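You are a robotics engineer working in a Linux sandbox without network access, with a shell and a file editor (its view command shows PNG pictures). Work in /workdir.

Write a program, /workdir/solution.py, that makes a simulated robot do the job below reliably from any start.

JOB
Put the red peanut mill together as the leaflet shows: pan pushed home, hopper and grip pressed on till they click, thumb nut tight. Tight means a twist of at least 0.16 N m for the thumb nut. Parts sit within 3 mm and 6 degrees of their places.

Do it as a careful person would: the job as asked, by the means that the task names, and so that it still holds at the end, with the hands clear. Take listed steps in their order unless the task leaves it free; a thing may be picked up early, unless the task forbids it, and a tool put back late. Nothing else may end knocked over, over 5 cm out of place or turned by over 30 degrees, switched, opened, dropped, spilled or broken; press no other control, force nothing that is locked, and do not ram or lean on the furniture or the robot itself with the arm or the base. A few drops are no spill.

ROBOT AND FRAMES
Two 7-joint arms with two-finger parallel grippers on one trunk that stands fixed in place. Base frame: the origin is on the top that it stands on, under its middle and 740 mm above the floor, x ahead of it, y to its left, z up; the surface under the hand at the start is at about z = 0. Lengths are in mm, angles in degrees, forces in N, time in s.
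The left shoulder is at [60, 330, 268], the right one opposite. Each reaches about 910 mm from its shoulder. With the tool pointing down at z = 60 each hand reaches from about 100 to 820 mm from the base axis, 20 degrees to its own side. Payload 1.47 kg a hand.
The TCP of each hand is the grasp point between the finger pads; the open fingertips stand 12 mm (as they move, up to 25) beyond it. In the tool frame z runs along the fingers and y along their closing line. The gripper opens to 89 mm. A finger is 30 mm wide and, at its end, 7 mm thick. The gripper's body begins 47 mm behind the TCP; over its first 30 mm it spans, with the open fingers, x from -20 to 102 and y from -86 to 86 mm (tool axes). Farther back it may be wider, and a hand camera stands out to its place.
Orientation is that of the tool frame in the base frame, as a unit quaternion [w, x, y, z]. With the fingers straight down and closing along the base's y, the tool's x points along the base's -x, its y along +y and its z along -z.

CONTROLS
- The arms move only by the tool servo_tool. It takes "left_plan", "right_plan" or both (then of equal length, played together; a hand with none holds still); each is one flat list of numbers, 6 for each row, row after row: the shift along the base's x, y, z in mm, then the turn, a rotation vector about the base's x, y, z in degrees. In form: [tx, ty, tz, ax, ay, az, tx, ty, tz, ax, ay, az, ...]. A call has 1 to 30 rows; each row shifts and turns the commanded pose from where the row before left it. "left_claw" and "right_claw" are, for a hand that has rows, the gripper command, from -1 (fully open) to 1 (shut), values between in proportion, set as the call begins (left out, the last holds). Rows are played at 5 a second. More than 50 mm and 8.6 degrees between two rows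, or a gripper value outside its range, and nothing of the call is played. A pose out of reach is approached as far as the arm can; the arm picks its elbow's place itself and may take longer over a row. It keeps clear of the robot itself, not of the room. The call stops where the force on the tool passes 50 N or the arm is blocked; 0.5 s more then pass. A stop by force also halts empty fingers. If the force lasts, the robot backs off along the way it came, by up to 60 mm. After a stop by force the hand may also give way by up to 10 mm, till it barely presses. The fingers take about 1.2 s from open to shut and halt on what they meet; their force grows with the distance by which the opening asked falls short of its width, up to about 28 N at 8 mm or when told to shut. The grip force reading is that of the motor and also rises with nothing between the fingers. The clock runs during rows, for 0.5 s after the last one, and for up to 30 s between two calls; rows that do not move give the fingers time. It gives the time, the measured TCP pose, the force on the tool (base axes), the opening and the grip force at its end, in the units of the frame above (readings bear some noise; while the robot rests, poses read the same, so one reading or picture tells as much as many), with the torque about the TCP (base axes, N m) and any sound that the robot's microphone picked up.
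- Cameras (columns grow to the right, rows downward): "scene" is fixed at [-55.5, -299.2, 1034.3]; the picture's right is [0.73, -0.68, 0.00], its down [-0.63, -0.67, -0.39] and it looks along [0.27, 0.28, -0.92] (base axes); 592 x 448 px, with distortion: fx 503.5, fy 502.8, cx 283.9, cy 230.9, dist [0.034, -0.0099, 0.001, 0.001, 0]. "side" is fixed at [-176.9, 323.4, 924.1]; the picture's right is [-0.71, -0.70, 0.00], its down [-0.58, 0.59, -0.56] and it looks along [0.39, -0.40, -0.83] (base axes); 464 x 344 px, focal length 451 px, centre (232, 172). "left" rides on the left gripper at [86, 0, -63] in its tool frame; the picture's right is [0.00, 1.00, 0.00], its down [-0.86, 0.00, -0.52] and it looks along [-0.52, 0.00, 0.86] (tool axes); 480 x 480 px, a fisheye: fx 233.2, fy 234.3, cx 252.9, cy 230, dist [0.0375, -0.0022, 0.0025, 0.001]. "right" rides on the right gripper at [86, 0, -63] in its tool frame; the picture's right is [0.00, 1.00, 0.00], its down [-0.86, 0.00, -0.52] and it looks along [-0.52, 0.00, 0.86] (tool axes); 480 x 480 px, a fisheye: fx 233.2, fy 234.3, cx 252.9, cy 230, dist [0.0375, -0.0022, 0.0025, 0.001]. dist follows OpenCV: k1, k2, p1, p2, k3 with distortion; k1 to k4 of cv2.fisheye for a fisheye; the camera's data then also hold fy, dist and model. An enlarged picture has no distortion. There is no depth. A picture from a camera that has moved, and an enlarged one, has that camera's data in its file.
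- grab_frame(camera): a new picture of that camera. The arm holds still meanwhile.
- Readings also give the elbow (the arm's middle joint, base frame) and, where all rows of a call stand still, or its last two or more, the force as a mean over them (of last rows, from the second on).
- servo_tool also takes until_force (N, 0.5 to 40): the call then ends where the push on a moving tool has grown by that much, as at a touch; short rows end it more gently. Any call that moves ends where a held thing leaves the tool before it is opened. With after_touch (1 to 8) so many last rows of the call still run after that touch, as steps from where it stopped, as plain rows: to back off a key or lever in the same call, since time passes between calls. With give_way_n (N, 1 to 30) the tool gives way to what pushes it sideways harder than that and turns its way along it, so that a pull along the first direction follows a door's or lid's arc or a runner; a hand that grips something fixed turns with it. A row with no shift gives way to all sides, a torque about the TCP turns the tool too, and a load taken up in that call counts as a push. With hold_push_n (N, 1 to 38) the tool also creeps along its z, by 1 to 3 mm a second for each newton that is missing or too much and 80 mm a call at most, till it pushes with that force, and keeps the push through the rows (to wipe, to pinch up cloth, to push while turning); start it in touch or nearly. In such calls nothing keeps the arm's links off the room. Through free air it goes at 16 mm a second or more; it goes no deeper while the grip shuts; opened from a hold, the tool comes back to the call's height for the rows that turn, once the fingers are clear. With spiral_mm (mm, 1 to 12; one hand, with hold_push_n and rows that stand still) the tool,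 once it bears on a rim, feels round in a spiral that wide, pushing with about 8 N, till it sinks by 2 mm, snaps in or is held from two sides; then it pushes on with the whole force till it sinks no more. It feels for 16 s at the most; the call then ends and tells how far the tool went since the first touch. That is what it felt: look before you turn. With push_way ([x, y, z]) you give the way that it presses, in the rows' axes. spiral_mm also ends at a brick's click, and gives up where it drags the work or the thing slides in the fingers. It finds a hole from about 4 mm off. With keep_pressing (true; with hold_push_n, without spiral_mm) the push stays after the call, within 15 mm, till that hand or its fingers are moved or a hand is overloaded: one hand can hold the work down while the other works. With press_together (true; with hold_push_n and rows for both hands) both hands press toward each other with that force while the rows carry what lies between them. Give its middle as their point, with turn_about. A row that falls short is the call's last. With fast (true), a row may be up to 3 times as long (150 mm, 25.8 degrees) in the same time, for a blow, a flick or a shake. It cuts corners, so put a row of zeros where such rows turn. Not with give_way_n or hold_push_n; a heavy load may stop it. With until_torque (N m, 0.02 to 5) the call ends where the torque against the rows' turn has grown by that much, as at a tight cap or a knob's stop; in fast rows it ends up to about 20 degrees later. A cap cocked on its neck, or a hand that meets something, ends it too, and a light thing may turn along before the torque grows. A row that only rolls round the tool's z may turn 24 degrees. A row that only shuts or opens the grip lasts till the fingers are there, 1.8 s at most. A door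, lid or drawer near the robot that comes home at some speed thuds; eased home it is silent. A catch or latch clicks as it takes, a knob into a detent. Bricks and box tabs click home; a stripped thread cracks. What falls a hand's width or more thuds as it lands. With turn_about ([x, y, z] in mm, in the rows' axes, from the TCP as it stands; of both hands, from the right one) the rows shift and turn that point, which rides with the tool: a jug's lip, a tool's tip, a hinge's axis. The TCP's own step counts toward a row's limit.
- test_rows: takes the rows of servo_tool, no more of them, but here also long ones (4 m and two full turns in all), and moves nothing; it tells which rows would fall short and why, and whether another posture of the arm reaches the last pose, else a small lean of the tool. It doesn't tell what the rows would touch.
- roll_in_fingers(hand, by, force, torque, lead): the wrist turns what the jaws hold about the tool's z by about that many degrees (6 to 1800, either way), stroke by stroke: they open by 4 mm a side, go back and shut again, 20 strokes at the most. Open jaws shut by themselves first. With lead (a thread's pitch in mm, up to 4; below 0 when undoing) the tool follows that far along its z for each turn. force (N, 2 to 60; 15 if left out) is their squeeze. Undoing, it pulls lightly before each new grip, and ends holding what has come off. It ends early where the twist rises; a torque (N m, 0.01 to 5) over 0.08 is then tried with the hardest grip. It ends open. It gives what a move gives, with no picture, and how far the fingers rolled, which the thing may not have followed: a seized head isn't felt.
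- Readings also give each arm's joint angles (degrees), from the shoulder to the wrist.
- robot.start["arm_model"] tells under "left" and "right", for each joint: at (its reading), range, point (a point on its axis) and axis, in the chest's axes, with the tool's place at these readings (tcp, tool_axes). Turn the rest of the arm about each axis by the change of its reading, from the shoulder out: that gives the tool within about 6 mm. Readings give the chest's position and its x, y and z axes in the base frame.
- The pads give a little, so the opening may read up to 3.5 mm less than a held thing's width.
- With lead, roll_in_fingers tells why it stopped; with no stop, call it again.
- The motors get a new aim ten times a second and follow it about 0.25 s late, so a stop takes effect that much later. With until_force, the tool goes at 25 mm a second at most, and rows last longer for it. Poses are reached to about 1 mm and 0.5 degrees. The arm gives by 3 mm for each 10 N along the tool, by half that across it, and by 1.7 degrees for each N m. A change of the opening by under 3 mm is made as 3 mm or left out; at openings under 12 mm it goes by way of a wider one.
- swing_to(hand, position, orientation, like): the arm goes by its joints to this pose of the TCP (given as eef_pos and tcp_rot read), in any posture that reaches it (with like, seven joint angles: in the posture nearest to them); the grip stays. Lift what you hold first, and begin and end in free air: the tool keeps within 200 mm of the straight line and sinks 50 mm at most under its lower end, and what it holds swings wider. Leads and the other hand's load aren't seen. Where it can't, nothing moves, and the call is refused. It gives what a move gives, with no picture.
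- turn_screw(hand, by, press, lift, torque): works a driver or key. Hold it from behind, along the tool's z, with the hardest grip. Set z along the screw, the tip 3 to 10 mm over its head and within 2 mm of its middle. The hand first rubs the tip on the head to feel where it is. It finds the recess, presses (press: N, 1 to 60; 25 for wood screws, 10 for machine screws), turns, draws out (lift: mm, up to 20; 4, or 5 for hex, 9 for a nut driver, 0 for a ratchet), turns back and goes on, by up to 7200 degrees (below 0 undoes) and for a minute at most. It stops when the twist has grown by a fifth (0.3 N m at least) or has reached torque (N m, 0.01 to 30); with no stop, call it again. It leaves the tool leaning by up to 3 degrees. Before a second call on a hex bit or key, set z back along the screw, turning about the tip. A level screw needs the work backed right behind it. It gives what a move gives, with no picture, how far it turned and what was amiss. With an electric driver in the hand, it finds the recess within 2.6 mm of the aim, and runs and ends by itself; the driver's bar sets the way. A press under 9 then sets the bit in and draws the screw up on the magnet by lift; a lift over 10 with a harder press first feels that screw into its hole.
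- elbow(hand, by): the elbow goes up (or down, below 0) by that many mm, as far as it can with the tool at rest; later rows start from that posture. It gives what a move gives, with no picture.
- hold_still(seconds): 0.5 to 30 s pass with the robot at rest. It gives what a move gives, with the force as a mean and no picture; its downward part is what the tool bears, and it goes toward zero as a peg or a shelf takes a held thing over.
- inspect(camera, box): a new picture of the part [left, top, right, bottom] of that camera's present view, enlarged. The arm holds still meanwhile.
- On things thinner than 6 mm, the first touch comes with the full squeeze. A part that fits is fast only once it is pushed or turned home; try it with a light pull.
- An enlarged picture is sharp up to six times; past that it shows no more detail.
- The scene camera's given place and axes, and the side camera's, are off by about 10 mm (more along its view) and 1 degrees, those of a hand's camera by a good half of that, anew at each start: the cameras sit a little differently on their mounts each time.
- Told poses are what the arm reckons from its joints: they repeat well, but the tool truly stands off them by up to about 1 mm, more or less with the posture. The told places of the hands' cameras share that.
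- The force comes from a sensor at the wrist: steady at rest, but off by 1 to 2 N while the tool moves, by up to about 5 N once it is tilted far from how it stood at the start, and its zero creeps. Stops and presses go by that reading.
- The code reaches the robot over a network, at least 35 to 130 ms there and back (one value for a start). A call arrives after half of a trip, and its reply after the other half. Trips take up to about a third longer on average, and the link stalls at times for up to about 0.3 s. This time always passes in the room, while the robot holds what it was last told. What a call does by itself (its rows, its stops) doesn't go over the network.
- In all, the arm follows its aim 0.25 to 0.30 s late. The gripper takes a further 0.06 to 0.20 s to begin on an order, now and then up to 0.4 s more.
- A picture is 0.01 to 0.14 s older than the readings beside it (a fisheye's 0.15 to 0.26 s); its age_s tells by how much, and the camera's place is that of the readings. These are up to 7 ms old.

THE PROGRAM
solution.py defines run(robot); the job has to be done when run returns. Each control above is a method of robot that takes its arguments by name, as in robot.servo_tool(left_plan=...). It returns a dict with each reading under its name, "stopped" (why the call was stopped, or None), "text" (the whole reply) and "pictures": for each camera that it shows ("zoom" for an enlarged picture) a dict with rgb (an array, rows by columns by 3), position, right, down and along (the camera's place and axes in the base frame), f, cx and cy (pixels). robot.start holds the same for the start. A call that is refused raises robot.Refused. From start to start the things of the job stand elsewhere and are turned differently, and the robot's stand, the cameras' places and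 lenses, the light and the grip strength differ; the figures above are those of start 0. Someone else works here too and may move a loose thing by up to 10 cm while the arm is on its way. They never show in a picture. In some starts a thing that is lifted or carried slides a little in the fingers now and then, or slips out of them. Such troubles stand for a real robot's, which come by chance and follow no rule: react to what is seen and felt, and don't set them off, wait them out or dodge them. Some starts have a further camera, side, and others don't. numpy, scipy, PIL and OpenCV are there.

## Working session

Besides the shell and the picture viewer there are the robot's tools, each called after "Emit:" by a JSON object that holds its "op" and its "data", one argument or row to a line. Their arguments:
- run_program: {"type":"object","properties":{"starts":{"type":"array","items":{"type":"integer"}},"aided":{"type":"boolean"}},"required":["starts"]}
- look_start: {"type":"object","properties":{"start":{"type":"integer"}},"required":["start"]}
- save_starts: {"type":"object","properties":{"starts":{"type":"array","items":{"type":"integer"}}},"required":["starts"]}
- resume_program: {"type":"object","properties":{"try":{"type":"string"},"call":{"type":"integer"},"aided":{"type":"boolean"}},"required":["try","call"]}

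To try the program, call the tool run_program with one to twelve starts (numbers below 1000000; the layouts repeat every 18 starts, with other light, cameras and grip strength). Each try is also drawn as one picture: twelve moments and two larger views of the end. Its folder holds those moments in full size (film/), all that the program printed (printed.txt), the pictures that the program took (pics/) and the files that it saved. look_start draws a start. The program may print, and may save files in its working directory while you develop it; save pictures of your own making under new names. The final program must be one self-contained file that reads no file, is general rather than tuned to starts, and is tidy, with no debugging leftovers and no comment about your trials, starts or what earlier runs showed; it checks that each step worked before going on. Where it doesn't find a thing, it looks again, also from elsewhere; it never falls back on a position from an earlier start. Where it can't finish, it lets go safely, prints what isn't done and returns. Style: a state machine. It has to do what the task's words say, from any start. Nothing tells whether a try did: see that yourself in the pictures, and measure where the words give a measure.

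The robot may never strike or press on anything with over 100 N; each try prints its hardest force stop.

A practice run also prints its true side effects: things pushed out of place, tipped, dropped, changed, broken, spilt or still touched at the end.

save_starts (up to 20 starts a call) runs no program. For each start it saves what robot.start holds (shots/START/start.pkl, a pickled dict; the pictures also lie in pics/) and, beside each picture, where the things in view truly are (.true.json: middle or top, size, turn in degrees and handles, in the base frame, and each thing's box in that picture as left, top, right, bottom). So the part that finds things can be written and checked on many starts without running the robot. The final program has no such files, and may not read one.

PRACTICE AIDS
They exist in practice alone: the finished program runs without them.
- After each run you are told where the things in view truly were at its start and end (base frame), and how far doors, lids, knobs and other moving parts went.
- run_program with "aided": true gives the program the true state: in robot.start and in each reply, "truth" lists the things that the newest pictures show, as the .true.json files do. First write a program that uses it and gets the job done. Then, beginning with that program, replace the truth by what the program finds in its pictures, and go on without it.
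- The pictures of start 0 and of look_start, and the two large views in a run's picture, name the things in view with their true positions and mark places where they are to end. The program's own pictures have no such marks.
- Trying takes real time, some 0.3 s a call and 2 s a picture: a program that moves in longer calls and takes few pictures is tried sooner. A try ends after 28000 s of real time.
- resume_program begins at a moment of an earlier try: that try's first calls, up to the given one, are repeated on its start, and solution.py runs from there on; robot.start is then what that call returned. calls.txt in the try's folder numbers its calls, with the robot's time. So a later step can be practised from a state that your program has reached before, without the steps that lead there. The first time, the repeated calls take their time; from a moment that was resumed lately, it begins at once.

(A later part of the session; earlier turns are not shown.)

```bash
cd /workdir && cat src/k_job.py
```

```text
# ---------------------------------------------------------------- the job

ORDER = ("pan", "burr", "auger", "hopper", "cover", "crank", "nut", "grip")
CLICKS = ("hopper", "grip")
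CATCH = 1.5
TOLERANCE = 2.2
MOST_SETBACKS = 10
MOST_REPEATS = 25

# The parts that have to be felt home, and how far short of their seats they can be worked on.
SLACK = {"pan": 75, "hopper": 6, "nut": 12, "grip": 8}


def inward(name):
    """The way that a part goes in, in the frame of its seat."""
    return EY if name == "pan" else -EZ


class Job(Worker):
    """The state machine: each state does one step, checks it and returns the next state."""

    def __init__(self, robot):
        super().__init__(Rig(robot), World())
        self.planner = Planner(self.rig.arms, self.world)
        self.felt, self.last_seen, self.reviewed = set(), {}, False
        self.setbacks, self.repeats = Counter(), Counter()
        self.part = self.hand = self.path = None
        self.cameras = []

    def run(self):
        state = self.survey
        while state:
            state = self.advance(state)

    def advance(self, state):
        try:
            self.repeats[self.part, state.__name__] += 1
            if self.repeats[self.part, state.__name__] > MOST_REPEATS and state != self.give_up:
                return self.give_up
            return state()
        except Trouble as trouble:
            print(f"{self.part or 'bench'}, {state.__name__}: {trouble}")
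            self.flops, self.attempt = self.flops + self.attempt, []
            self.setbacks[self.part] += 1
            if self.setbacks[self.part] >= MOST_SETBACKS:
                return self.give_up
            return {Moved: self.follow_mill, Slipped: self.put_down}.get(type(trouble), self.recover)

    # ---- what the states share

    def seat(self):
        return self.world.mill @ self.world.seat(self.part)

    def short(self, name):
        """How far a part that is in the mill stands short of its seat."""
        return -(inv(self.world.seat(name)) @ self.world.seats[name])[:3, 3] @ inward(name)

    def done(self, name):
        if name not in self.world.seats or self.short(name) > TOLERANCE:
            return False
        if name == "crank":
            return abs(heading(self.world.seats[name][:3, 0])) < 3.2
        return name in self.felt or name not in SLACK

    def front(self):
        """The side from which the part is best seen in the mill, if there is one."""
        return -self.world.mill[:3, 1] * (self.part == "pan")

    def tool_for(self, station):
        """The tool's pose that brings the held part to a station of its path, which is given from its seat."""
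        return self.seat() @ station @ self.load[self.hand].pose

    def focus(self, station):
        return apply(self.seat() @ station, (0, 45, 20) if self.part == "pan" else (0, 0, 0))

    def bring(self, options, at_mill):
        """Takes the held part to the start of a path, and measures there how it sits in the hand."""
        name, hand, grasp = self.part, self.hand, self.load[self.hand]
        option = self.begin(options)
        self.check_hold(hand)
        self.path = inv(self.seat()) @ option.detail
        watched = self.watch(hand, self.focus(self.path[1]), option.way[1], self.swept(option), self.front() * at_mill)
        self.cameras = [hand] + [other(hand)] * watched
        point = apply(self.held(hand), BODIES[name].centre) - 45 * EZ
        self.measure(hand, self.cameras, point, 125, at_mill)
        slid, turned = gap(self.load[hand].pose, grasp.pose)
        if slid > 5 or turned > 7:
            raise Trouble("it has shifted in the fingers")

    def line_up(self, station):
        """Brings the held part to a station, as the cameras see it."""
        for _ in range(3):
            before = self.tool_for(station)
            self.measure(self.hand, self.cameras, self.focus(station), 75, True)
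            shifted, turned = gap(self.tool_for(station), before)
            if shifted > 6 or turned > 7:
                raise Trouble("it has shifted in the fingers")
            self.creep(self.hand, self.tool_for(station))
            if shifted < 1 and turned < 1.5:
                break

    def fit_in_mill(self, views, point, places):
        """The part's fit, if it shows near one of some poses in the mill's frame, the likeliest first."""
        name, world = self.part, self.world
        self.anchor(views, point, name, world.mill @ places[0])
        spread = (1, 3.5, 0.4, 0.5, 0.5, 1.5) if name == "pan" else (1, 1, 3, 2, 2, 3)
        fit = best_fit(BODIES[name], world.mill @ np.array(places), views, spread, world.mounted(name),
                       pivot=np.zeros(3), play=0.2, frame=self.seat())
        shows = fit.score > 0.15 and not shows_through(BODIES[name], fit.pose, views, world.mounted(name))
        return fit if shows else None

    def sits(self, place):
        """Notes how the part sits if a pose has it in the mill as it should be; tells whether it has."""
        name, world, way = self.part, self.world, inward(self.part)
        off = inv(self.seat()) @ place
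        short, aside = -off[:3, 3] @ way, np.linalg.norm(np.cross(off[:3, 3], way))
        if aside > 4.5 or angle(off[:3, 2], EZ) > 6 or not -6 < short < SLACK.get(name, TOLERANCE):
            return False
        world.loose.pop(name, None)
        if short > TOLERANCE:
            self.felt.discard(name)
        world.seats[name] = world.seat(name) @ pose(-way * short * (name in SLACK and name not in self.felt))
        if name == "crank":
            world.square = 0.0
            world.turn_crank(inv(world.mill) @ place)
        return True

    def take_in_place(self):
        """Takes hold of the part where it sits in the mill."""
        place = self.world.mill @ self.world.seats[self.part]
        path = np.array([place, place, self.seat() if self.part == "crank" else place])
        hand = self.take(self.planner.picks(self.part, place, [(path, 0)]), place)
        self.cameras = [hand]
        return hand

    def find_again(self, place):
        """Looks at the part where the hand has just left it."""
        self.last_seen[self.part] = apply(place, BODIES[self.part].centre)
        self.examine(self.part, place)
        return self.choose

    def lower(self, way):
        """Takes the held part down a way till it touches, lets it go and looks at it there."""
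        hand, (above, near, spot) = self.hand, way
        self.exits[hand] = [above]
        if self.creep(hand, near):
            raise Trouble("the spot to set it down on isn't free")
        self.exits[hand].append(near)
        heights = (42, 35, 29, 24, 20, 16, 12, 8, 5, 2, 0, -2, -4)
        self.ease(hand, [blend(spot, near, height / 50) for height in heights], -EZ, 2)
        place = self.held(hand)
        self.let_go(hand)
        return self.find_again(place)

    def free_hands(self):
        """Takes the hands out into free air; they keep only a loose part that they still hold."""
        for hand, load in self.load.items():
            if load and (not self.rig.grips(hand) or load.name in self.world.seats):
                self.last_seen[load.name] = apply(self.held(hand), BODIES[load.name].centre)
                self.let_go(hand)
            self.withdraw(hand)

    # ---- the states

    def survey(self):
        """Finds the mill, the furniture and the parts, and calibrates the cameras on the mill."""
        world, shots = self.world, self.sweep()
        views = [view for _, _, view in shots]
        if not world.spot_mill(views):
            raise Trouble("the mill wasn't found")
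        for hand in HANDS:
            self.calibrate(hand)
        for hand, tool, view in shots:
            view.camera = tool @ self.rig.mounts[hand]
        world.board, world.leaflet = find_furniture(views, world.mounted())
        chart = Chart(views)
        for name in RESTS:
            self.locate(name, chart, tumbled=False)
        return self.choose

    def choose(self):
        """Goes on with the first part that isn't done."""
        self.part, self.attempt = next((name for name in ORDER if not self.done(name)), None), []
        if self.part is None:
            return self.review
        if self.part in self.world.loose and self.sits(self.world.loose[self.part]):
            return self.choose
        if self.part in self.world.seats:
            return {"crank": self.straighten, "nut": self.tighten}.get(self.part, self.press)
        if self.part not in self.world.loose:
            return self.seek
        return self.gauge if self.part == "crank" else self.pick

    def seek(self):
        """Looks for the part round the place where it was last seen, and on the mill."""
        last, mill = self.last_seen.pop(self.part, None), apply(self.world.mill, (0, -10, 80))
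        if last is None:
            return self.take_stock
        if self.locate(self.part, Chart(self.views_round(last))):
            return self.choose
        if self.locate(self.part, Chart(self.close_views(mill, 125), range(16, 170, 8), around(mill, 110)), 2):
            return self.choose
        return self.take_stock

    def take_stock(self):
        """Looks all over the bench for the parts that aren't in the mill; any of them may have been moved."""
        chart = Chart([view for _, _, view in self.sweep(PATCHES + OUTSKIRTS)])
        for name, place in list(self.world.loose.items()):
            self.examine(name, place)
        if not self.locate(self.part, chart, 6):
            self.setbacks[self.part] += 2
            raise Trouble("it wasn't found")
        return self.choose

    def gauge(self):
        """Finds how the auger's square is turned."""
        auger = self.world.mill @ SEATS["auger"]
        views = self.close_views(apply(auger, SQUARE.centre), 25)
        fit = best_fit(SQUARE, [auger @ turn(EZ, spin) for spin in range(0, 90, 15)], views,
                       (1, 1, 0.7, 0.2, 0.2, 7), self.world.mounted("auger"))
        if fit.score < 0.25:
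            raise Moved("the auger's square wasn't made out")
        self.world.square = wrap(heading((inv(auger) @ fit.pose)[:3, 0]), 90)
        return self.carry if any(self.load.values()) else self.pick

    def pick(self):
        """Takes the part so that it can go into the mill or, failing that, be set down in a better place."""
        name, place = self.part, self.world.loose[self.part]
        options = self.planner.picks(name, place, self.planner.seating(name))
        if not options or options[0].cost > 7 or self.setbacks[name]:
            options = cheapest(options + self.planner.detours(name, place, 3 + 3 * self.repeats[name, "set_down"]))
        self.last_seen[name] = apply(place, BODIES[name].centre)
        try:
            self.hand = hand = self.take(options, place)
        except Blocked:
            return self.nudge
        del self.world.loose[name]
        way = [*self.exits[hand], self.rig.tool(hand)]
        self.withdraw(hand)
        try:
            self.check_hold(hand)
        except Slipped:
            return self.lower(way)
        return self.carry

    def nudge(self):
        """Shoves a part that can't be taken as it lies."""
        name, place = self.part, self.world.loose[self.part]
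        option = self.begin(self.planner.nudges(name), lambda option: 0)
        hand, (above, ready, end) = option.hand, option.way
        self.confirm(hand, name, place)
        self.exits[hand] = [above]
        if self.creep(hand, ready):
            raise Trouble(f"the {hand} hand met something on its way to the {name}")
        self.exits[hand].append(ready)
        self.creep(hand, end)
        place = pose(self.rig.tool(hand)[:3, 3] - ready[:3, 3]) @ place
        self.withdraw(hand)
        return self.find_again(place)

    def carry(self):
        """Brings the part over the mill, if it is held so that it can go in."""
        options = self.planner.fittings(self.hand, self.load[self.hand])
        if not options or options[0].cost > 6 + 3 * self.repeats[self.part, "set_down"]:
            return self.set_down
        try:
            self.bring(options, True)
        except Blocked:
            return self.set_down
        return self.insert

    def set_down(self):
        """Stands the part on a free spot, to be taken anew."""
        self.bring(self.planner.set_downs(self.hand, self.load[self.hand]), False)
        return self.lower(self.tool_for(self.path))

    def put_down(self):
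        """Lowers a part that has slipped in the fingers onto a free spot, by feel alone."""
        hand = self.hand
        self.free_hands()
        if not self.load[hand]:
            return self.recover
        self.creep(hand, shift(z=35) @ self.rig.tool(hand))
        return self.lower(self.begin(self.planner.set_downs(hand, self.load[hand])).way)

    def insert(self):
        """Lines the part up just short of its place and eases it in."""
        hand, name, way = self.hand, self.part, inward(self.part)
        (entry, gate, stop), end = self.path[:3], self.path[-1]
        length = back = (stop - gate)[:3, 3] @ way
        self.exits[hand] = [self.tool_for(entry)]
        if self.creep(hand, self.tool_for(gate)):
            raise Trouble("it met something on its way to the mill")
        self.exits[hand].append(self.tool_for(gate))
        zero = self.rig.wrench(hand)
        for across, along in (0, 0), (0, 0), *arc(0.8, count=4):
            self.line_up(raised(stop, -way * back))
            aim = raised(stop, across * EX + along * np.cross(way, EX))
            steps = [d for d in np.arange(-1, back - 1, 2)[::-1] if d < 7 or d > length - 17 or d % 16 == 15]
            self.ease(hand, [self.tool_for(raised(aim, -way * d)) for d in steps], self.seat()[:3, :3] @ way, 3)
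            self.check_hold(hand)
            short = (stop - inv(self.seat()) @ self.held(hand))[:3, 3] @ way
            if short < 1.5 + CATCH * (name in CLICKS):
                break
            back = min(length, short + 4)
            self.creep(hand, self.tool_for(raised(stop, -way * back)))
        else:
            raise Trouble("it wouldn't go in")
        if name == "auger":
            self.slide_down(hand, zero)
        self.exits[hand] = [shift(z=(entry - end)[2, 3]) @ self.rig.tool(hand)]
        self.world.seats[name] = self.world.seat(name) @ pose(way * (way @ end[:3, 3]))
        self.felt.discard(name)
        if name == "crank":
            self.swivel(hand)
        if name == "nut" and self.screw_down(hand):
            self.felt.add(name)
            self.world.seats[name] = SEATS[name]
        self.let_go(hand)
        return self.verify

    def verify(self):
        """Looks at the part in the mill from where the hands are and, in doubt, from better places."""
        name, world, seat = self.part, self.world, self.world.seat(self.part)
        places = [world.seats.get(name, seat)]
        point = apply(world.mill @ places[0], (0, 0, 20) if name == "pan" else BODIES[name].centre)
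        views, self.cameras = [self.rig.look(hand, point, 80) for hand in self.cameras], []
        fit = self.fit_in_mill(views, point, places)
        if fit and fit.score > 0.3 and self.sits(fit.pose):
            return self.choose
        places += [seat @ pose(-inward(name) * short) for short in np.arange(0, np.abs(GATES[name]).max(), 7)]
        places += [seat @ turn(EZ, spin) for spin in range(8, 360, 8) if name == "crank"]
        fit = self.fit_in_mill(self.close_views(point, 100, self.front()), point, places)
        if fit and fit.score > 0.3 and self.sits(fit.pose):
            return self.choose
        world.seats.pop(name, None)
        self.last_seen[name] = point
        if fit:
            self.examine(name, fit.pose)
        return self.choose

    def press(self):
        """Pushes the pan home, or presses the hopper or the grip on till it clicks."""
        name, world = self.part, self.world
        option = self.begin(self.planner.pushes(name, max(0, self.short(name))), lambda option: option.detail[0])
        hand, (above, ready, end), left = option.hand, option.way, option.detail[1]
        way, point = unit((end - ready)[:3, 3]), self.seat()[:3, 3]
        self.anchor([self.rig.look(hand, point, 100)], point, name, world.mill @ world.seats[name])
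        self.exits[hand], snaps = [above], self.rig.snaps
        if self.creep(hand, ready):
            raise Trouble(f"the {hand} hand met something on its way to push")
        self.exits[hand].append(ready)
        self.creep(hand, raised(end, -4 * way))
        goals = [raised(end, way * d) for d in ([0] if left else np.arange(-2, 16, 1.5))]
        touched = self.ease(hand, goals, way, 28 if name in CLICKS else 4)
        missing = (end - self.rig.tool(hand))[:3, 3] @ way
        self.withdraw(hand)
        if missing > 3 or not (touched or left):
            raise Trouble("it wasn't felt to go home")
        world.seats[name] = world.seat(name) @ pose(-inward(name) * left)
        if self.rig.snaps > snaps or not (left or name in CLICKS):
            self.felt.add(name)
        elif name in CLICKS and self.repeats[name, "press"] % 2 == 0:
            return self.tug
        self.cameras = [hand]
        return self.verify

    def tug(self):
        """Tries a part that wasn't heard to click with a light pull.

        If it comes off it is put on anew, the hopper with its other end down: only one of its ends clicks.
        """
        self.hand = hand = self.take_in_place()
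        held_fast = self.ease(hand, [shift(z=height) @ self.rig.tool(hand) for height in (1.5, 3, 4.5, 6)], EZ, 4)
        self.check_hold(hand)
        if held_fast:
            self.felt.add(self.part)
            self.let_go(hand)
            return self.verify
        del self.world.seats[self.part]
        if self.part == "hopper":
            self.load[hand] = self.load[hand]._replace(pose=turned_over("hopper") @ self.load[hand].pose)
        self.withdraw(hand)
        return self.carry

    def straighten(self):
        """Takes the crank where it sits and turns it to its heading; the nut has to be tried again after that."""
        hand = self.take_in_place()
        self.felt.discard("nut")
        self.swivel(hand)
        self.let_go(hand)
        return self.verify

    def tighten(self):
        """Takes the nut where it sits and rolls it on."""
        hand = self.take_in_place()
        if not self.screw_down(hand):
            raise Trouble("it didn't get tight")
        self.felt.add("nut")
        self.world.seats["nut"] = SEATS["nut"]
        self.let_go(hand)
        return self.verify

    def review(self):
        """Makes sure that the later steps haven't shaken the pan out, and takes the hands clear."""
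        if not self.reviewed:
            self.part, self.reviewed = "pan", True
            return self.verify
        for hand in HANDS:
            self.retire(hand)
        print("The mill is assembled.")

    def recover(self):
        """Gets the hands free and goes on from what they hold."""
        self.free_hands()
        self.cameras = []
        if self.world.leaflet is None:
            return self.survey
        if any(self.load.values()):
            return self.gauge if self.part == "crank" else self.carry
        if self.part is None:
            return self.choose
        self.world.loose.pop(self.part, None)
        last = self.last_seen.get(self.part)
        at_mill = last is not None and np.hypot(*(last - self.seat()[:3, 3])[:2]) < (100 if self.part == "pan" else 45)
        return self.verify if at_mill or self.part in self.world.seats else self.choose

    def follow_mill(self):
        """Finds the mill anew, and how its crank is turned."""
        self.free_hands()
        world, last = self.world, self.world.mill
        world.mill_in_doubt = True
        if not world.spot_mill(self.views_round(last[:3, 3])):
            world.spot_mill([view for _, _, view in self.sweep()])
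        world.mill_in_doubt = False
        views = self.close_views(apply(world.mill, (0, 0, 90)), 125)
        guesses = [last] + [world.mill @ turn(EZ, spin) for spin in (0, 90, 180, 270)]
        fit = max((Fit(world.stack(), guess, views, (4, 4, 0.7, 0.2, 0.2, 2)) for guess in guesses),
                  key=lambda fit: fit.evidence)
        if fit.score < 0.3:
            raise Moved("the mill wasn't found")
        world.mill = level(fit.pose, BOARD_TOP)
        if "crank" in world.seats:
            guesses = [world.mill @ turn(EZ, spin) @ world.seats["crank"] for spin in range(0, 360, 12)]
            fit = best_fit(BODIES["crank"], guesses, views, (0.6, 0.6, 0.6, 1, 1, 6), world.mounted("crank"),
                           pivot=np.zeros(3))
            world.turn_crank(inv(world.mill) @ fit.pose)
        return self.recover

    def give_up(self):
        """Sets down what is held, takes the hands clear and tells what is left."""
        with contextlib.suppress(Trouble):
            self.free_hands()
            if any(self.load.values()):
                self.set_down()
        for hand in HANDS:
            with contextlib.suppress(Trouble):
                if self.load[hand]:
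                    self.exits[hand] = [self.rig.tool(hand)]
                    self.creep(hand, shift(z=-self.rig.tool(hand)[2, 3]) @ self.rig.tool(hand))
                    self.let_go(hand)
                self.retire(hand)
        print("Not done:", ", ".join(name for name in ORDER if not self.done(name)) or "the last check")


def run(robot):
    Job(robot).run()
```

```bash
cd /workdir && cat src/i_plan.py
```

```text
# ---------------------------------------------------------------- choosing grasps and ways

ALL_ROUND = tuple(range(0, 360, 15))
GAPE = 14.0
LIFT = 128.0
SHOVE = 35.0
ENTRY_HEIGHT = 184.0
CLEAR_HEIGHT = 260.0

# Where the pads may bear on a part: the contact's middle, its half height, the part's width there,
# the headings that the tool may take, and what it costs to hold the part there.
Hold = namedtuple("Hold", "middle span width headings cost")
HOLDS = {"pan": [Hold((0, -17, 22), 12, 14, (90, 270), 0), Hold((0, 14, 20), 15, 52, (90, 270), 0.3),
                 Hold((0, 38, 20), 15, 52, (90, 270), 0.6),
                 Hold((-16, 37.5, 18), 15, 75, (0, 180), 1), Hold((16, 37.5, 18), 15, 75, (0, 180), 1)],
         "burr": [Hold((0, 0, 18), 5, 51, ALL_ROUND, 0)],
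         "auger": [Hold((0, 0, 69), 12, 18.8, ALL_ROUND, 0), Hold((0, 0, 41), 13, 30.6, ALL_ROUND, 2)],
         "hopper": [Hold((0, 0, 42), 14, 59, ALL_ROUND, 0)],
         "cover": [Hold((0, 0, 12), 4.5, 59, ALL_ROUND, 0)],
         "crank": [Hold((0, 0, 5), 5, 29, ALL_ROUND, 0), Hold((35, 0, 5), 5, 14, (0, 180), 0.8)],
         "nut": [Hold((0, 0, 9.5), 5.5, 26.8, ALL_ROUND, 0)],
         "grip": [Hold((0, 0, 27), 3.5, 29, ALL_ROUND, 0)]}

# The turn about its axis after which a part fits again, and how far from its seat it is lined up.
PERIODS = {"pan": 360, "burr": 180, "auger": 15, "hopper": 15, "cover": 15, "crank": 360, "nut": 15, "grip": 15}
GATES = {"pan": (0, -82, 1.5), "burr": (0, 0, 18), "auger": (0, 0, 108), "hopper": (0, 0, 18), "cover": (0, 0, 34),
         "crank": (0, 0, 25), "nut": (0, 0, 16), "grip": (0, 0, 22)}

# How far a part is brought by sight, from its seat, and what it costs to stop there.
STOPS = {"pan": [((0, -short, 1.5), short / 60) for short in (0, 20, 40, 60)], "auger": [((0, 0, 94), 0)],
         "nut": [((0, 0, 9), 0)]}

# Where fingertips push a part home: the point, the direction, their opening, the tool's headings and its tilts.
Push = namedtuple("Push", "point way opening headings tilts")
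PUSHES = {"pan": [Push((0, -30, 17), EY, 0, (0, 90, 180, 270), (-30, -15, 0, 15, 30, 45)),
                  Push((0, -10, 17), EY, 22, (90, 270), (-30, -15, 0, 15, 30))],
          "hopper": [Push((0, 0, 56), -EZ, 46, ALL_ROUND, (0,))], "grip": [Push((0, 0, 38), -EZ, 0, ALL_ROUND, (0,))]}

# The greatest tilt at which a part that is let go on the board still rights itself, and how far it may fall there.
RIGHTING = {"pan": 60, "burr": 60, "auger": 15, "hopper": 30, "cover": 60, "crank": 75, "nut": 60, "grip": 15}
TILTS = (0, 180, *range(15, 106, 15), *range(-15, -106, -15))
MOST_FALL = 9.0

Grasp = namedtuple("Grasp", "name pose width")
Option = namedtuple("Option", "cost hand posture way detail")


@functools.cache
def grasp_table(hold):
    """Tool poses in the part's frame, with their costs, leans, headings and numbers for their kinds."""
    line = np.linspace(-hold.span, hold.span, 21)
    table = []
    for kind, (lean, aside, depth) in enumerate(itertools.product(
            range(-165, 181, 15), (0, -7, 7, -12, 12), (1.5, 3, 4.5, 7, 11, 16))):
        tool = tool_down((0, 0, 0), 0, lean) @ shift(aside, 0, depth)
        x, _, z = apply(inv(tool), np.outer(line, EZ)).T
        inside = np.min([15 - np.abs(x), -z, 38 + z], 0)
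        borne = np.mean(np.clip(inside / 3, 0, 1)) * 2 * hold.span
        if borne > min(5.5, 0.9 * hold.span) and inside.max() > 2.5:
            cost = hold.cost + 8 / borne + max(0, 5 - inside.max()) / 2
            cost += abs(aside) / 60 + depth / 100 + (lean > 0) * 0.2
            tool = tool @ shift(z=-fingertip(hold.width))
            table += [(pose(hold.middle) @ turn(EZ, yaw) @ tool, cost, lean, yaw, kind) for yaw in hold.headings]
    return [np.array(column) for column in zip(*table)]


def raised(poses, offsets):
    poses = np.array(poses, float)
    poses[..., :3, 3] += offsets
    return poses


def approach(tools):
    """The ways down to some tool poses, the last stretch in the plane of the pads; they slant in toward a foot."""
    closing, spots = tools[..., :3, 1], tools[..., :3, 3]
    near = raised(tools, 50 * unit(EZ - closing[..., 2:] * closing))
    top = np.minimum(spots[..., 2:] + LIFT, np.maximum(spots[..., 2:] + 60, CLEAR_HEIGHT))
    out = (spots - FEET[(spots[..., 1] < 0).astype(int)]) * (1, 1, 0)
    aside = unit(unit(out) + 0.5 * EX) * np.maximum(0, 175 - np.linalg.norm(out, axis=-1, keepdims=True))
    return np.stack([raised(near, aside + EZ * (top - near[..., 2, 3:])), near, tools], -3)


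def stations(ways, spacing=30.0):
    """Poses all along the ways, from their ends back."""
    yield ways[:, -1]
    for leg in reversed(range(ways.shape[1] - 1)):
        a, b = ways[:, leg + 1], ways[:, leg]
        count = int(np.ceil(np.linalg.norm((a - b)[:, :3, 3], axis=1).max(initial=0) / spacing))
        yield from (a + (b - a) * (i + 1) / count for i in range(count))


def tightness(costs, things, poses, balls, least, enough):
    """The costs, raised where the spheres come near the things at any of the poses."""
    extra = np.where(np.isfinite(costs), 0, np.inf)
    for at in poses:
        alive = np.flatnonzero(np.isfinite(extra))
        if len(alive):
            batches = np.array_split(at[alive], 1 + len(alive) * len(balls) // 60000)
            room = np.concatenate([room_among(things, carried(batch, balls), enough) for batch in batches])
            near = (np.maximum(0, enough - room) / (enough - least)) ** 2
            extra[alive] = np.maximum(extra[alive], np.where(room < least, np.inf, near))
    return costs + extra


def gripper_tightness(costs, things, ways, opening):
    costs = tightness(costs, things, stations(ways), pad_balls(opening), 1.0, 3.5)
    return tightness(costs, things, stations(ways), shell_balls(opening), 2, 12)


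def grasp_tightness(costs, things, ways, width):
    costs = tightness(costs, things, [ways[:, -1]], pad_balls(width), 0.8, 2.5)
    return gripper_tightness(costs, things, ways, width + GAPE)


def slant_cost(tools):
    """Fingers that point down are best; they never point upward."""
    down = -tools[:, 2, 2]
    return np.where(down > -0.2, 1.5 * (1 - down), np.inf)


def landings(name, grasps, width):
    """For each of the tilts about the closing line and each grasp: the part's attitude, how high above the
    board it has to be let go for the gripper to stay clear, and what it costs to leave it so."""
    balls, points = np.vstack([gripper_balls(width + GAPE), pad_balls(width)]), BODIES[name].creases[::3, :3]
    attitudes, falls, costs = np.tile(UPRIGHT, (len(TILTS), len(grasps), 1, 1)), [], []
    for tilt, attitude in zip(TILTS, attitudes):
        attitude[:, :3, :3] = Rotation.from_rotvec(tilt * unit(grasps[:, :3, 1] * (1, 1, 0)), degrees=True).as_matrix()
        tools = attitude @ grasps
        gripper = tools[:, 2, 3] + (tools[:, 2, :3] @ balls[:, :3].T - balls[:, 3]).min(1)
        falls.append(np.maximum(0, (attitude[:, 2, :3] @ points.T).min(1) - gripper + 2.5))
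        rest = abs(tilt) / 6 if abs(tilt) <= RIGHTING[name] else 16 + abs(abs(tilt) - 90) / 5
        costs.append(np.where(falls[-1] > MOST_FALL, np.inf, rest + falls[-1] / 2 + slant_cost(tools)))
    return attitudes, np.array(falls), np.array(costs)


def backed_off(tools, ways, thing, opening):
    """The tool poses, moved against their ways till the pads just touch the thing."""
    for _ in range(20):
        overlap = -room_among([thing], carried(tools, pad_balls(opening)))
        tools = raised(tools, -np.maximum(0, overlap)[:, None] * ways)
    return tools


def least_of(labels, costs):
    """For each entry, the least cost among those with its label."""
    least = np.full(labels.max() + 1, np.inf)
    np.minimum.at(least, labels, costs)
    return least[labels]


def leading(labels, costs, count):
    """Whether each entry is among the cheapest few of those with its label."""
    order = np.lexsort((costs, labels))
    rank = np.empty(len(order), int)
    rank[order] = np.arange(len(order)) - np.searchsorted(labels[order], labels[order])
    return (rank < count) & np.isfinite(costs)


def cheapest(options):
    return sorted(options, key=lambda option: option.cost)


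class Planner:
    def __init__(self, arms, world):
        self.arms, self.world = arms, world

    def shared_reach(self, hand, ways, costs, attitudes, things):
        """The costs with the arm's strain, worked out once for each attitude of the tool."""
        alive = np.flatnonzero(np.isfinite(costs))
        _, first, back = np.unique(attitudes[alive], return_index=True, return_inverse=True)
        costs = costs.copy()
        costs[alive] += reach(self.arms[hand], ways[alive[first]], things)[0][back]
        return costs

    def options(self, hands, ways, costs, things, details, most=48):
        """The cheapest of some ways that an arm can follow."""
        best = np.argsort(costs)[:min(most, np.isfinite(costs).sum())]
        return cheapest(Option(costs[i] + strain, hand, posture, ways[i], details[i]) for hand in hands
                        for i, strain, posture in zip(best, *reach(self.arms[hand], ways[best], things))
                        if strain < np.inf)

    def seating(self, name):
        """The part's paths into the mill with their costs; past the stop the auger slides on, the crank turns."""
        seat = self.world.seat(name)
        gate = seat @ pose(GATES[name])
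        entry = raised(gate, EZ * (ENTRY_HEIGHT - gate[2, 3]))
        onward = [SEATS[name]] * (name in ("auger", "crank"))
        return [(self.world.mill @ np.array([entry, gate, seat @ pose(stop), *onward]), cost)
                for stop, cost in STOPS.get(name, [((0, 0, 0), 0)])]

    def lifting_costs(self, name, place, ways, width, costs):
        """What it costs to come down on a part and to lift it."""
        own = [(BODIES[name], place)]
        costs = tightness(costs + slant_cost(ways[:, -1]), own, [ways[:, -1]], pad_balls(width), -1.3, -1)
        costs = grasp_tightness(costs, self.world.things(name), ways, width)
        return tightness(costs, own, stations(ways), gripper_balls(width + GAPE), 2, 4)

    def fitting_costs(self, name, path, grasps, width, costs):
        """What it costs to bring a part along a path into the mill and to draw the hand away."""
        ways, things = path @ grasps[:, None], self.world.things(name)
        costs = costs + slant_cost(ways[:, -1])
        if name == "nut":
            costs[(grasps[:, 2, 2] > -0.998) | (np.hypot(*grasps[:, :2, 3].T) > 2.5)] = np.inf
        if name == "pan" and len(path) > 1:
            rest = [(body, at) for body, at in things if body is not BODIES["mill"]]
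            costs += tightness(np.zeros(1), rest, stations(path[None]), body_balls(BODIES[name]), 2, 6)
            costs = gripper_tightness(costs, things, approach(ways[:, -1]), width + GAPE)
        return ways, grasp_tightness(costs, things, ways, width)

    def picks(self, name, place, paths):
        """Ways to pick a part up with a grasp in which it can be brought along one of the paths."""
        return cheapest(option for hold in HOLDS[name] for option in self.picks_at(name, place, paths, hold))

    def picks_at(self, name, place, paths, hold):
        things = self.world.things(name)
        grasps, priors, leans, yaws, kinds = grasp_table(hold)
        attitudes, twins = leans * 360 + yaws, kinds * 360 + yaws % PERIODS[name]
        ways, kept = approach(place @ grasps), True

        def wanted(costs):
            return np.where(np.isfinite(least_of(twins, costs)), 0, np.inf)

        # The first round weighs only the ways' ends, and keeps the best few grasps of each attitude.
        for start in (2, 0):
            costs = self.lifting_costs(name, place, ways[:, start:], hold.width, np.where(kept, priors, np.inf))
            fittings = [self.fitting_costs(name, path[start:], grasps, hold.width, wanted(costs) + cost)
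                        for path, cost in paths]
            kept = leading(attitudes, costs + least_of(twins, np.min([each for _, each in fittings], 0)), 2)
        for hand in HANDS:
            total = self.shared_reach(hand, ways, np.where(kept, costs, np.inf), attitudes, things)
            total += least_of(twins, np.min([self.shared_reach(hand, inward, each + wanted(total), attitudes, things)
                                             for inward, each in fittings], 0))
            total[~leading(attitudes, total, 1)] = np.inf
            picking = reach(self.arms[hand], ways[best := np.argsort(total)[:16]], things)
            yield from (Option(total[i], hand, posture, ways[i], Grasp(name, grasps[i], hold.width))
                        for i, strain, posture in zip(best, *picking) if total[i] + strain < np.inf)

    def detours(self, name, place, surcharge):
        """Ways to pick a part up just to set it down better."""
        found = []
        for hold in HOLDS[name]:
            grasps, priors, leans, yaws, _ = grasp_table(hold)
            ways = approach(place @ grasps)
            costs = self.lifting_costs(name, place, ways[:, 2:], hold.width, priors + surcharge)
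            alive = np.isfinite(costs)
            if alive.any():
                costs[alive] += landings(name, grasps[alive], hold.width)[2].min(0)
            costs[~leading(leans * 360 + yaws, costs, 2)] = np.inf
            costs = self.lifting_costs(name, place, ways, hold.width, costs)
            costs[~leading(leans * 360 + yaws, costs, 1)] = np.inf
            found += self.options(HANDS, ways, costs, self.world.things(name),
                                  [Grasp(name, grasp, hold.width) for grasp in grasps], 250)
        return cheapest(found)

    def fittings(self, hand, grasp):
        """Ways to bring the held part into the mill."""
        name, found = grasp.name, []
        turns = np.array([turn(EZ, spin) for spin in range(0, 360, PERIODS[name])])
        for path, cost in self.seating(name):
            ways, costs = self.fitting_costs(name, path, turns @ grasp.pose, grasp.width, cost)
            found += self.options([hand], ways, costs, self.world.things(name), path @ turns[:, None])
        return cheapest(found)

    def awkwardness(self, name, spots, middle):
        """How crowded some spots are for a part, and how far they are from where the hands work best."""
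        things = [thing for thing in self.world.things(name) if thing[0] not in FLOOR[:2]]
        room = room_among(things, np.c_[spots, np.full(len(spots), BODIES[name].radius)][:, None], 60)
        return (60 - room) / 25 + np.linalg.norm(spots[:, :2] - middle, axis=1) / 150

    def free_spots(self, hand, name):
        """Two good places on the board to set a part down, with their costs."""
        grid = itertools.product(range(-260, 261, 20), range(-100, 101, 20), [BOARD_TOP])
        spots = apply(self.world.board, list(grid))
        costs = self.awkwardness(name, spots, (350, 150 * side(hand)))
        for _ in range(2):
            yield spots[best := costs.argmin()], costs[best]
            costs[np.linalg.norm(spots - spots[best], axis=1) < 100] = np.inf

    def set_downs(self, hand, grasp):
        """Ways to set the held part down on the board, as nearly upright as the grasp allows."""
        body, things, paths, costs = BODIES[grasp.name], self.world.things(grasp.name), [], []
        attitudes, falls, rests = (each[:, 0] for each in landings(grasp.name, grasp.pose[None], grasp.width))
        for (spot, crowding), i in itertools.product(self.free_spots(hand, grasp.name), np.argsort(rests)[:6]):
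            lean = attitudes[i] @ pose(-body.centre)
            lean = shift(z=falls[i] - body.lowest(lean)) @ lean
            paths += [[pose(spot + z * EZ) @ turn(EZ, yaw) @ lean for z in (LIFT, 50, 0)] for yaw in ALL_ROUND]
            costs += [crowding + rests[i]] * len(ALL_ROUND)
        paths, solids = np.array(paths), [thing for thing in things if thing[0] not in FLOOR[:2]]
        ways = paths @ grasp.pose
        costs = tightness(np.array(costs), solids, [paths[:, -1]], body_balls(body), 3, 15)
        return self.options([hand], ways, grasp_tightness(costs, things, ways, grasp.width), things, paths, 150)

    def nudges(self, name):
        """Ways to shove a part toward free room with the shut fingers; one that stands on its edge topples."""
        place, things = self.world.loose[name], self.world.things(name)
        part, points = (BODIES[name], place), apply(place, BODIES[name].creases[::3, :3])
        middle = points.mean(0)
        styles = list(itertools.product(ALL_ROUND, (90, 270), (-30, 0, 30), (-60, -40, 0, 40)))
        shoves = np.array([turn(EZ, style[0])[:3, 0] for style in styles])
        tools = np.array([tool_down(middle, yaw + roll, lean) @ turn(EX, tilt) for yaw, roll, tilt, lean in styles])
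        tools = raised(tools, np.maximum(0, points[:, 2].min() + 3 + 15 * np.abs(tools[:, 2, :1]) - middle[2]) * EZ)
        tools = backed_off(tools @ shift(z=-fingertip(0)), shoves, part, 0)
        ready, end = (raised(tools, length * shoves) for length in (-6, SHOVE))
        ways = np.concatenate([approach(ready)[:, ::2], end[:, None]], 1)
        costs = slant_cost(ready) + self.awkwardness(name, middle + SHOVE * shoves, (350, 0))
        costs += np.linalg.norm(tools[:, :2, 3] - middle[:2], axis=1) / 20
        course = stations(raised(np.tile(UPRIGHT, (len(ways), 2, 1, 1)), shoves[:, None] * [[4], [SHOVE]]), 8)
        costs = tightness(costs, things, course, np.c_[points + 3 * EZ, np.zeros(len(points))], -0.5, 1)
        costs = tightness(costs, [part], stations(ways[:, :2]), gripper_balls(0), 2, 4)
        return self.options(HANDS, ways, gripper_tightness(costs, things, ways, 0), things, ways)

    def pushes(self, name, short):
        """Ways to push a part home, or nearer to it, that stands short of its seat."""
        seat, things, found = self.world.mill @ self.world.seat(name), self.world.things(name), []
        for push, left in itertools.product(PUSHES[name], (0, 15, 35)[:1 + (short > 25) + (short > 45)]):
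            tools = np.array([pose(push.point) @ turn(EX, tilt) @ tool_down((0, 0, 0), yaw) @
                              shift(z=-fingertip(push.opening)) for tilt in push.tilts for yaw in push.headings])
            tools = backed_off(tools, push.way, (BODIES[name], UPRIGHT), push.opening)
            ready, end = (seat @ raised(tools, -push.way * back) for back in (short + 7, left))
            ways = np.concatenate([approach(ready)[:, ::2], end[:, None]], 1)
            costs = gripper_tightness(slant_cost(ready) / 3 + left / 15, things, ways, push.opening)
            costs = tightness(costs, [(BODIES[name], UPRIGHT)], [tools], shell_balls(push.opening), 2, 6)
            found += self.options(HANDS, ways, costs, things, [(push.opening, left)] * len(ways))
        return cheapest(found)
```

```bash
cd /workdir && cat src/h_scout.py src/d_rig.py src/a_head.py
```

```text
# ---------------------------------------------------------------- moving and looking

# The middles of the overviews on the left hand's side, and of those farther out where a part may roll.
PATCHES = ((400, 110), (140, 110), (150, 370), (400, 370))
OUTSKIRTS = ((560, 400), (330, 520))


class Scout:
    """Moves the arms through free air and looks at things."""

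    def __init__(self, rig, world):
        self.rig, self.world = rig, world
        self.load = dict.fromkeys(HANDS)

    def balls(self, hand):
        balls = gripper_balls(self.rig.opening(hand))
        if self.load[hand]:
            name, grasp, _ = self.load[hand]
            balls = np.vstack([balls, carried(inv(grasp), body_balls(BODIES[name]))[0]])
        return balls

    def arm_balls(self, hand):
        return whole_arm(self.rig.arms[hand], self.rig.joints(hand))[0]

    def travel(self, hand, posture):
        """Swings to a posture; tells whether there was a way."""
        router = Router(self.rig.arms[hand], self.world.hazards(), self.balls(hand), self.arm_balls(other(hand)))
        refused = []
        while len(refused) < 3 and (route := router.route(self.rig.joints(hand), posture, refused)):
            taken = len(list(itertools.takewhile(lambda stop: self.rig.swing(hand, stop), route)))
            if taken >= len(route) - 1:
                return taken == len(route)
            refused.append(route[taken])
        return False

    def aim(self, hand, point, distances, slants, dislike=None, shun=None):
        """Points the camera at a point; slant is the line of sight's angle from the vertical.

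        dislike gives a cost for each camera place; shun are spheres that the arm has to leave room for.
        """
        arm, mount, things = self.rig.arms[hand], self.rig.mounts[hand], self.world.hazards()
        sight = unit(mount[:3, :3] @ (0, -0.3, 1))
        tools = np.array([pose(point) @ tool_down((0, 0, 0), yaw, slant - angle(sight, EZ)) @
                          pose(-mount[:3, 3] - distance * sight)
                          for yaw in range(0, 360, 20) for slant in slants for distance in distances])
        tools = tools[room_among(things, carried(tools, self.balls(hand))) > 20]
        if not len(tools):
            return False
        costs, postures = reach(arm, tools[:, None], things)
        others = self.arm_balls(other(hand))
        others = others if shun is None else np.vstack([others, shun])
        costs[room_between(whole_arm(arm, postures), others) < 25] = np.inf
        eyes = (tools @ mount)[:, :3, 3]
        line = point + np.linspace(0.25, 1, 16)[:, None] * (eyes - point)[:, None]
        line = np.concatenate([line, np.full((*line.shape[:2], 1), 6.0)], 2)
        screens = [(body, at) for body, at in things if body is not PARTS_LAYER]
        costs += 3 * (room_among(screens, line) < 0) + 3 * (room_between(line, others) < -10)
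        costs += np.abs(postures - self.rig.joints(hand)).max(1) / 400 + (dislike(eyes) if dislike else 0)
        return any(self.travel(hand, postures[i]) for i in np.argsort(costs)[:5] if np.isfinite(costs[i]))

    def retire(self, hand):
        """Takes an arm out to its own side."""
        return self.aim(hand, np.array([330, 400 * side(hand), 0.0]), [380, 440], (0, 12))

    def make_room(self, hand):
        """Takes the other arm aside, if need be after this one has got out of its way."""
        return self.retire(other(hand)) or (self.retire(hand) and self.retire(other(hand)))

    def lookout(self, point):
        """The hand that is to look at a point; the other arm goes aside if it is near."""
        hand = HANDS[int(point[1] < 0)]
        hand = other(hand) if self.load[hand] else hand
        if np.linalg.norm((self.arm_balls(other(hand))[7:, :2] - point[:2]), axis=1).min() < 280:
            self.make_room(hand)
        return hand

    def overview(self, hand, x, y):
        """A view of a patch of the table with the tool's pose, if the hand can get there."""
        point = np.array([x, y, 0.0])
        if not self.aim(hand, point, [400], (-8, 0, 8, 16), lambda eyes: np.hypot(*(eyes - point)[:, :2].T) / 150):
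            return []
        return [(hand, self.rig.tool(hand), self.rig.look(hand, point, 220))]

    def sweep(self, patches=PATCHES):
        """Overviews of the bench."""
        for hand in HANDS + HANDS[:1]:
            if abs(self.rig.tool(hand)[1, 3]) < 300:
                self.retire(hand)
        shots = []
        for hand in HANDS:
            shots += [shot for x, y in patches for shot in self.overview(hand, x, y * side(hand))]
        return shots

    def views_round(self, point):
        """Overviews of the surroundings of a point."""
        hand = self.lookout(point)
        return [view for aside in (-60, 60) for _, _, view in self.overview(hand, point[0], point[1] + aside)]

    def calibrate(self, hand):
        """Finds out how the camera truly sits on the hand, from the mill as seen from several sides."""
        sightings = []
        for bearing, slant in ((0, 45), (-70, 40), (70, 40), (180, 8)):
            point = apply(self.world.mill, (0, -15, 60))
            wanted = turn(EZ, bearing + 90 * side(hand))[:2, 0]
            if self.aim(hand, point, [270, 320], [slant], lambda eyes: -8 * unit((eyes - point)[:, :2]) @ wanted):
                view = self.rig.look(hand, point, 115)
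                fit = Fit(self.world.assembly(), self.world.mill, [view], (9, 9, 9, 0.8, 0.8, 2))
                if fit.score > 0.3:
                    sightings.append((self.rig.tool(hand), fit))
        self.retire(hand)
        if len(sightings) < 3:
            raise Trouble(f"the {hand} camera didn't see the mill from enough sides")
        mount, mill, miss = solve_mount(sightings, self.rig.mounts[hand], self.world.mill)
        if miss > 1.5:
            raise Trouble(f"the {hand} camera's views of the mill don't agree")
        self.rig.mounts[hand], self.world.mill = mount, mill

    def close_views(self, point, radius, front=(0, 0, 0)):
        """Two views of a point from different sides, and from its front if it has one."""
        views, hand = [], self.lookout(point)

        def dislike(eyes):
            lines = unit((eyes - point) * (1, 1, 0))
            alike = sum(6 * np.abs(lines[:, :2] @ unit((view.eye - point)[:2]) + 0.3) for view in views)
            return alike + (eyes - point)[:, 2] / 60 + 8 * np.maximum(0, 0.3 - lines @ front)

        for _ in range(2):
            if self.aim(hand, point, [215, 260, 310], [22, 35], dislike):
                views.append(self.rig.look(hand, point, radius))
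        return views

    def examine(self, name, guess, again=True):
        """Notes where a loose part lies if a close look finds it near the guess; tells whether it did."""
        self.world.loose.pop(name, None)
        body, point, things = BODIES[name], apply(guess, BODIES[name].centre), self.world.things(name)
        views = self.close_views(point, body.radius + 25)
        heights = body.lowest(guess) // 8 * 8 + np.array([-8, 0, 8, 16])
        chart = Chart(views, heights[heights >= 0], around(point, 90))
        guesses = [guess] + [fit.pose for fit in find_part(name, chart, self.world, 1, True)]
        fit = best_fit(body, guesses, views, (2, 2, 2, 7, 7, 4), things)
        for _ in range(3 if fit.score > 0.15 else 0):
            tilted = [fit.pose @ turn(axis, 16, body.centre) for axis in (EX, -EX, EY, -EY)]
            alike = lookalikes(name, fit.pose, views, things)
            rival = best_fit(body, tilted + alike, views, (2, 2, 2, 6, 6, 4), things)
            if not rival.beats(fit, 0.015):
                break
            fit = rival
        if fit.score > 0.35 and np.linalg.norm(apply(fit.pose, body.centre) - point) > 22:
            return again and self.examine(name, fit.pose, False)
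        clear = fit.score > (0.4 if len(fit.scores) > 1 else 0.5) and min(fit.scores) > 0.3 and fit.weakest > 0.2
        if clear and not shows_through(body, fit.pose, views, self.world.mounted(name)):
            same_way_up = name != "hopper" or fit.pose[:3, 2] @ guess[:3, 2] > -0.3
            self.world.loose[name] = fit.pose if same_way_up else fit.pose @ turned_over(name)
        return name in self.world.loose

    def locate(self, name, chart, count=4, tumbled=True):
        """Looks closely at the places where the chart seems to show the part; tells whether it was at one."""
        visited = []
        for fit in find_part(name, chart, self.world, count, tumbled):
            point = apply(fit.pose, BODIES[name].centre)
            if len(visited) < count and all(np.linalg.norm(point - each) > 20 for each in visited):
                visited.append(point)
                if self.examine(name, fit.pose):
                    return True
        return False


# ---------------------------------------------------------------- the robot

class Trouble(Exception):
    """A step didn't go as planned."""


class Refusal(Trouble):
    """The robot wouldn't carry out a call."""


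class Blocked(Trouble):
    """No arm has a way to where it is needed."""


class Moved(Trouble):
    """The mill isn't where it was last seen."""


class Slipped(Trouble):
    """A part is still in the hand, but not as it was taken."""


def told_camera(picture):
    u, _, v = np.linalg.svd(np.c_[picture["right"], picture["down"], picture["along"]])
    return pose(picture["position"], u @ v)


class Rig:
    """The robot's controls and latest readings, in terms of poses."""

    def __init__(self, robot):
        self.robot, self.now, self.snaps = robot, robot.start, 0
        chest = pose(self.now["chest position"], np.array(self.now["chest axes"]).T)
        self.arms = {hand: Arm(self.now["arm_model"][hand], chest) for hand in HANDS}
        self.lenses = {hand: self.now["pictures"][hand] for hand in HANDS}
        self.mounts = {hand: inv(self.tool(hand)) @ told_camera(self.lenses[hand]) for hand in HANDS}
        self.aims = {hand: self.tool(hand) for hand in HANDS}
        self.settled = False

    def call(self, name, **arguments):
        try:
            reply = getattr(self.robot, name)(**arguments)
        except self.robot.Refused as refusal:
            raise Refusal(f"{name} was refused: {refusal}") from None
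        if "left_eef_pos" in reply:
            self.now = reply
        self.snaps += "snap" in reply["text"]
        return reply

    def tool(self, hand):
        w, x, y, z = self.now[hand + "_tcp_rot"]
        return pose(self.now[hand + "_eef_pos"], Rotation.from_quat((x, y, z, w)).as_matrix())

    def joints(self, hand):
        return np.array(self.now[hand + "_joint angles"], float)

    def opening(self, hand):
        return float(np.clip(self.now[hand + "_width"], 0, FULL_OPENING))

    def force(self, hand):
        return np.array(self.now[hand + "_force"], float)

    def wrench(self, hand):
        """The force, and the torque in N mm."""
        return np.array([self.force(hand), 1000 * np.array(self.now[hand + "_wrist_torque"])])

    def grips(self, hand):
        return self.opening(hand) > 3 and self.now[hand + "_grasp_force"] > 8

    def rows(self, hand, rows, **options):
        """Plays the rows; tells whether they were stopped."""
        self.settled = False
        return bool(self.call("servo_tool", **{hand + "_plan": np.ravel(rows).tolist()}, **options)["stopped"])

    def step(self, hand, offset, swing=(0, 0, 0), speed=100.0, **options):
        """Shifts and turns the commanded pose; tells whether that was stopped."""
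        count = max(1, int(np.ceil(max(np.linalg.norm(offset) * 5 / speed, np.linalg.norm(swing) / 6))))
        row = np.r_[offset, swing] / count
        stopped = any(self.rows(hand, [row] * min(30, count - done), **options) for done in range(0, count, 30))
        aim = self.aims[hand]
        aim = pose(aim[:3, 3] + offset, turn(swing, np.linalg.norm(swing))[:3, :3] @ aim[:3, :3])
        self.aims[hand] = self.tool(hand) if stopped else aim
        return stopped

    def move(self, hand, goal, speed=100.0, **options):
        """Goes straight to a pose, making up for some of the last miss; tells whether it was stopped."""
        here = self.aims[hand] = blend(self.aims[hand], self.tool(hand), 0.3)
        return self.step(hand, goal[:3, 3] - here[:3, 3], rotvec(goal @ inv(here)), speed, **options)

    def can_follow(self, hand, way):
        """Whether the robot would take the hand straight through some poses."""
        rows = [np.r_[(b - a)[:3, 3], rotvec(b @ inv(a))] for a, b in itertools.pairwise([self.aims[hand], *way])]
        return "fall short" not in self.call("test_rows", **{hand + "_plan": np.ravel(rows).tolist()})["text"]

    def swing(self, hand, posture):
        """Swings to a posture; tells whether the arm took about that one."""
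        goal = self.arms[hand].chain(posture)[0][0]
        x, y, z, w = Rotation.from_matrix(goal[:3, :3]).as_quat().tolist()
        self.settled = False
        try:
            reply = self.call("swing_to", hand=hand, position=goal[:3, 3].tolist(), orientation=[w, x, y, z],
                              like=posture.tolist())
        except Refusal:
            return False
        self.aims[hand] = goal
        if gap(self.tool(hand), goal)[0] > 5:
            self.aims[hand] = self.tool(hand)
            raise Trouble(f"the {hand} arm's swing was cut short: {reply['stopped']}")
        return np.abs(self.joints(hand) - posture).max() < 45

    def jaws(self, hand, opening):
        self.rows(hand, np.zeros(6), **{hand + "_claw": float(np.clip(1 - 2 * opening / FULL_OPENING, -1, 1))})

    def rest(self):
        if not self.settled:
            self.call("hold_still", seconds=0.5)
        self.settled = True

    def look(self, hand, point, radius):
        """An enlarged picture of the surroundings of a point."""
        self.rest()
        tool = self.tool(hand)
        lens = View(self.lenses[hand], tool @ self.mounts[hand])
        size = np.array(lens.rgb.shape[1::-1])
        half = np.clip(radius * lens.scale(point), size.min() / 12, size.min() / 3.6)
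        middle = np.clip(lens.project(point)[0], half, size - half)
        box = np.rint(np.r_[middle - half, middle + half]).astype(int).tolist()
        picture = self.call("inspect", camera=hand, box=box)["pictures"]["zoom"]
        screens = [screen for each in HANDS for screen in gripper_screens(self.tool(each), self.opening(each))]
        return View(picture, lens.camera, screens)
"""Assembles the peanut mill as its leaflet shows.

Lengths are in mm, angles in degrees, poses are 4 x 4 matrices in the robot's base frame.
"""
import contextlib
import functools
import itertools
from collections import Counter, namedtuple

import cv2
import numpy as np
from scipy.linalg import block_diag
from scipy.ndimage import map_coordinates
from scipy.optimize import least_squares
from scipy.spatial.transform import Rotation

HANDS = ("left", "right")
EX, EY, EZ = np.eye(3)


def other(hand):
    return HANDS[hand == "left"]


def side(hand):
    return 1 if hand == "left" else -1


# ---------------------------------------------------------------- poses

def unit(v):
    v = np.asarray(v, float)
    return v / (np.linalg.norm(v, axis=-1, keepdims=True) + 1e-12)


def pose(position=(0, 0, 0), rotation=None):
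    T = np.eye(4)
    T[:3, 3] = position
    if rotation is not None:
        T[:3, :3] = rotation
    return T


def shift(x=0.0, y=0.0, z=0.0):
    return pose((x, y, z))


def turn(axis, degrees, about=(0, 0, 0)):
    R = Rotation.from_rotvec(unit(axis) * degrees, degrees=True).as_matrix()
    return pose(np.asarray(about, float) - R @ about, R)


def inv(T):
    return pose(-T[:3, :3].T @ T[:3, 3], T[:3, :3].T)


def apply(T, points):
    return np.asarray(points, float) @ T[:3, :3].T + T[:3, 3]


def rotvec(R):
    return Rotation.from_matrix(R[..., :3, :3]).as_rotvec(degrees=True)


def twist(x):
    """The pose of a shift and a rotation vector in radians."""
    return pose(x[:3], Rotation.from_rotvec(x[3:6]).as_matrix())


def angle(a, b):
    return float(np.degrees(np.arccos(np.clip(unit(a) @ unit(b), -1, 1))))


def heading(v):
    return float(np.degrees(np.arctan2(v[1], v[0])))


def wrap(degrees, period=360):
    return (degrees + period / 2) % period - period / 2


def gap(A, B):
    """The distance and the angle between two poses."""
    return (float(np.linalg.norm(A[:3, 3] - B[:3, 3])),
            float(np.linalg.norm(rotvec(A[:3, :3] @ B[:3, :3].T))))


def blend(A, B, s):
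    R = Rotation.from_rotvec(s * rotvec(B[:3, :3] @ A[:3, :3].T), degrees=True).as_matrix()
    return pose(A[:3, 3] + s * (B[:3, 3] - A[:3, 3]), R @ A[:3, :3])


def tool_down(position, yaw=0.0, lean=0.0):
    """Fingers down; the camera looks toward yaw, and the tips lean that way."""
    return pose(position) @ turn(EZ, yaw) @ turn(EY, 180 - lean)
```

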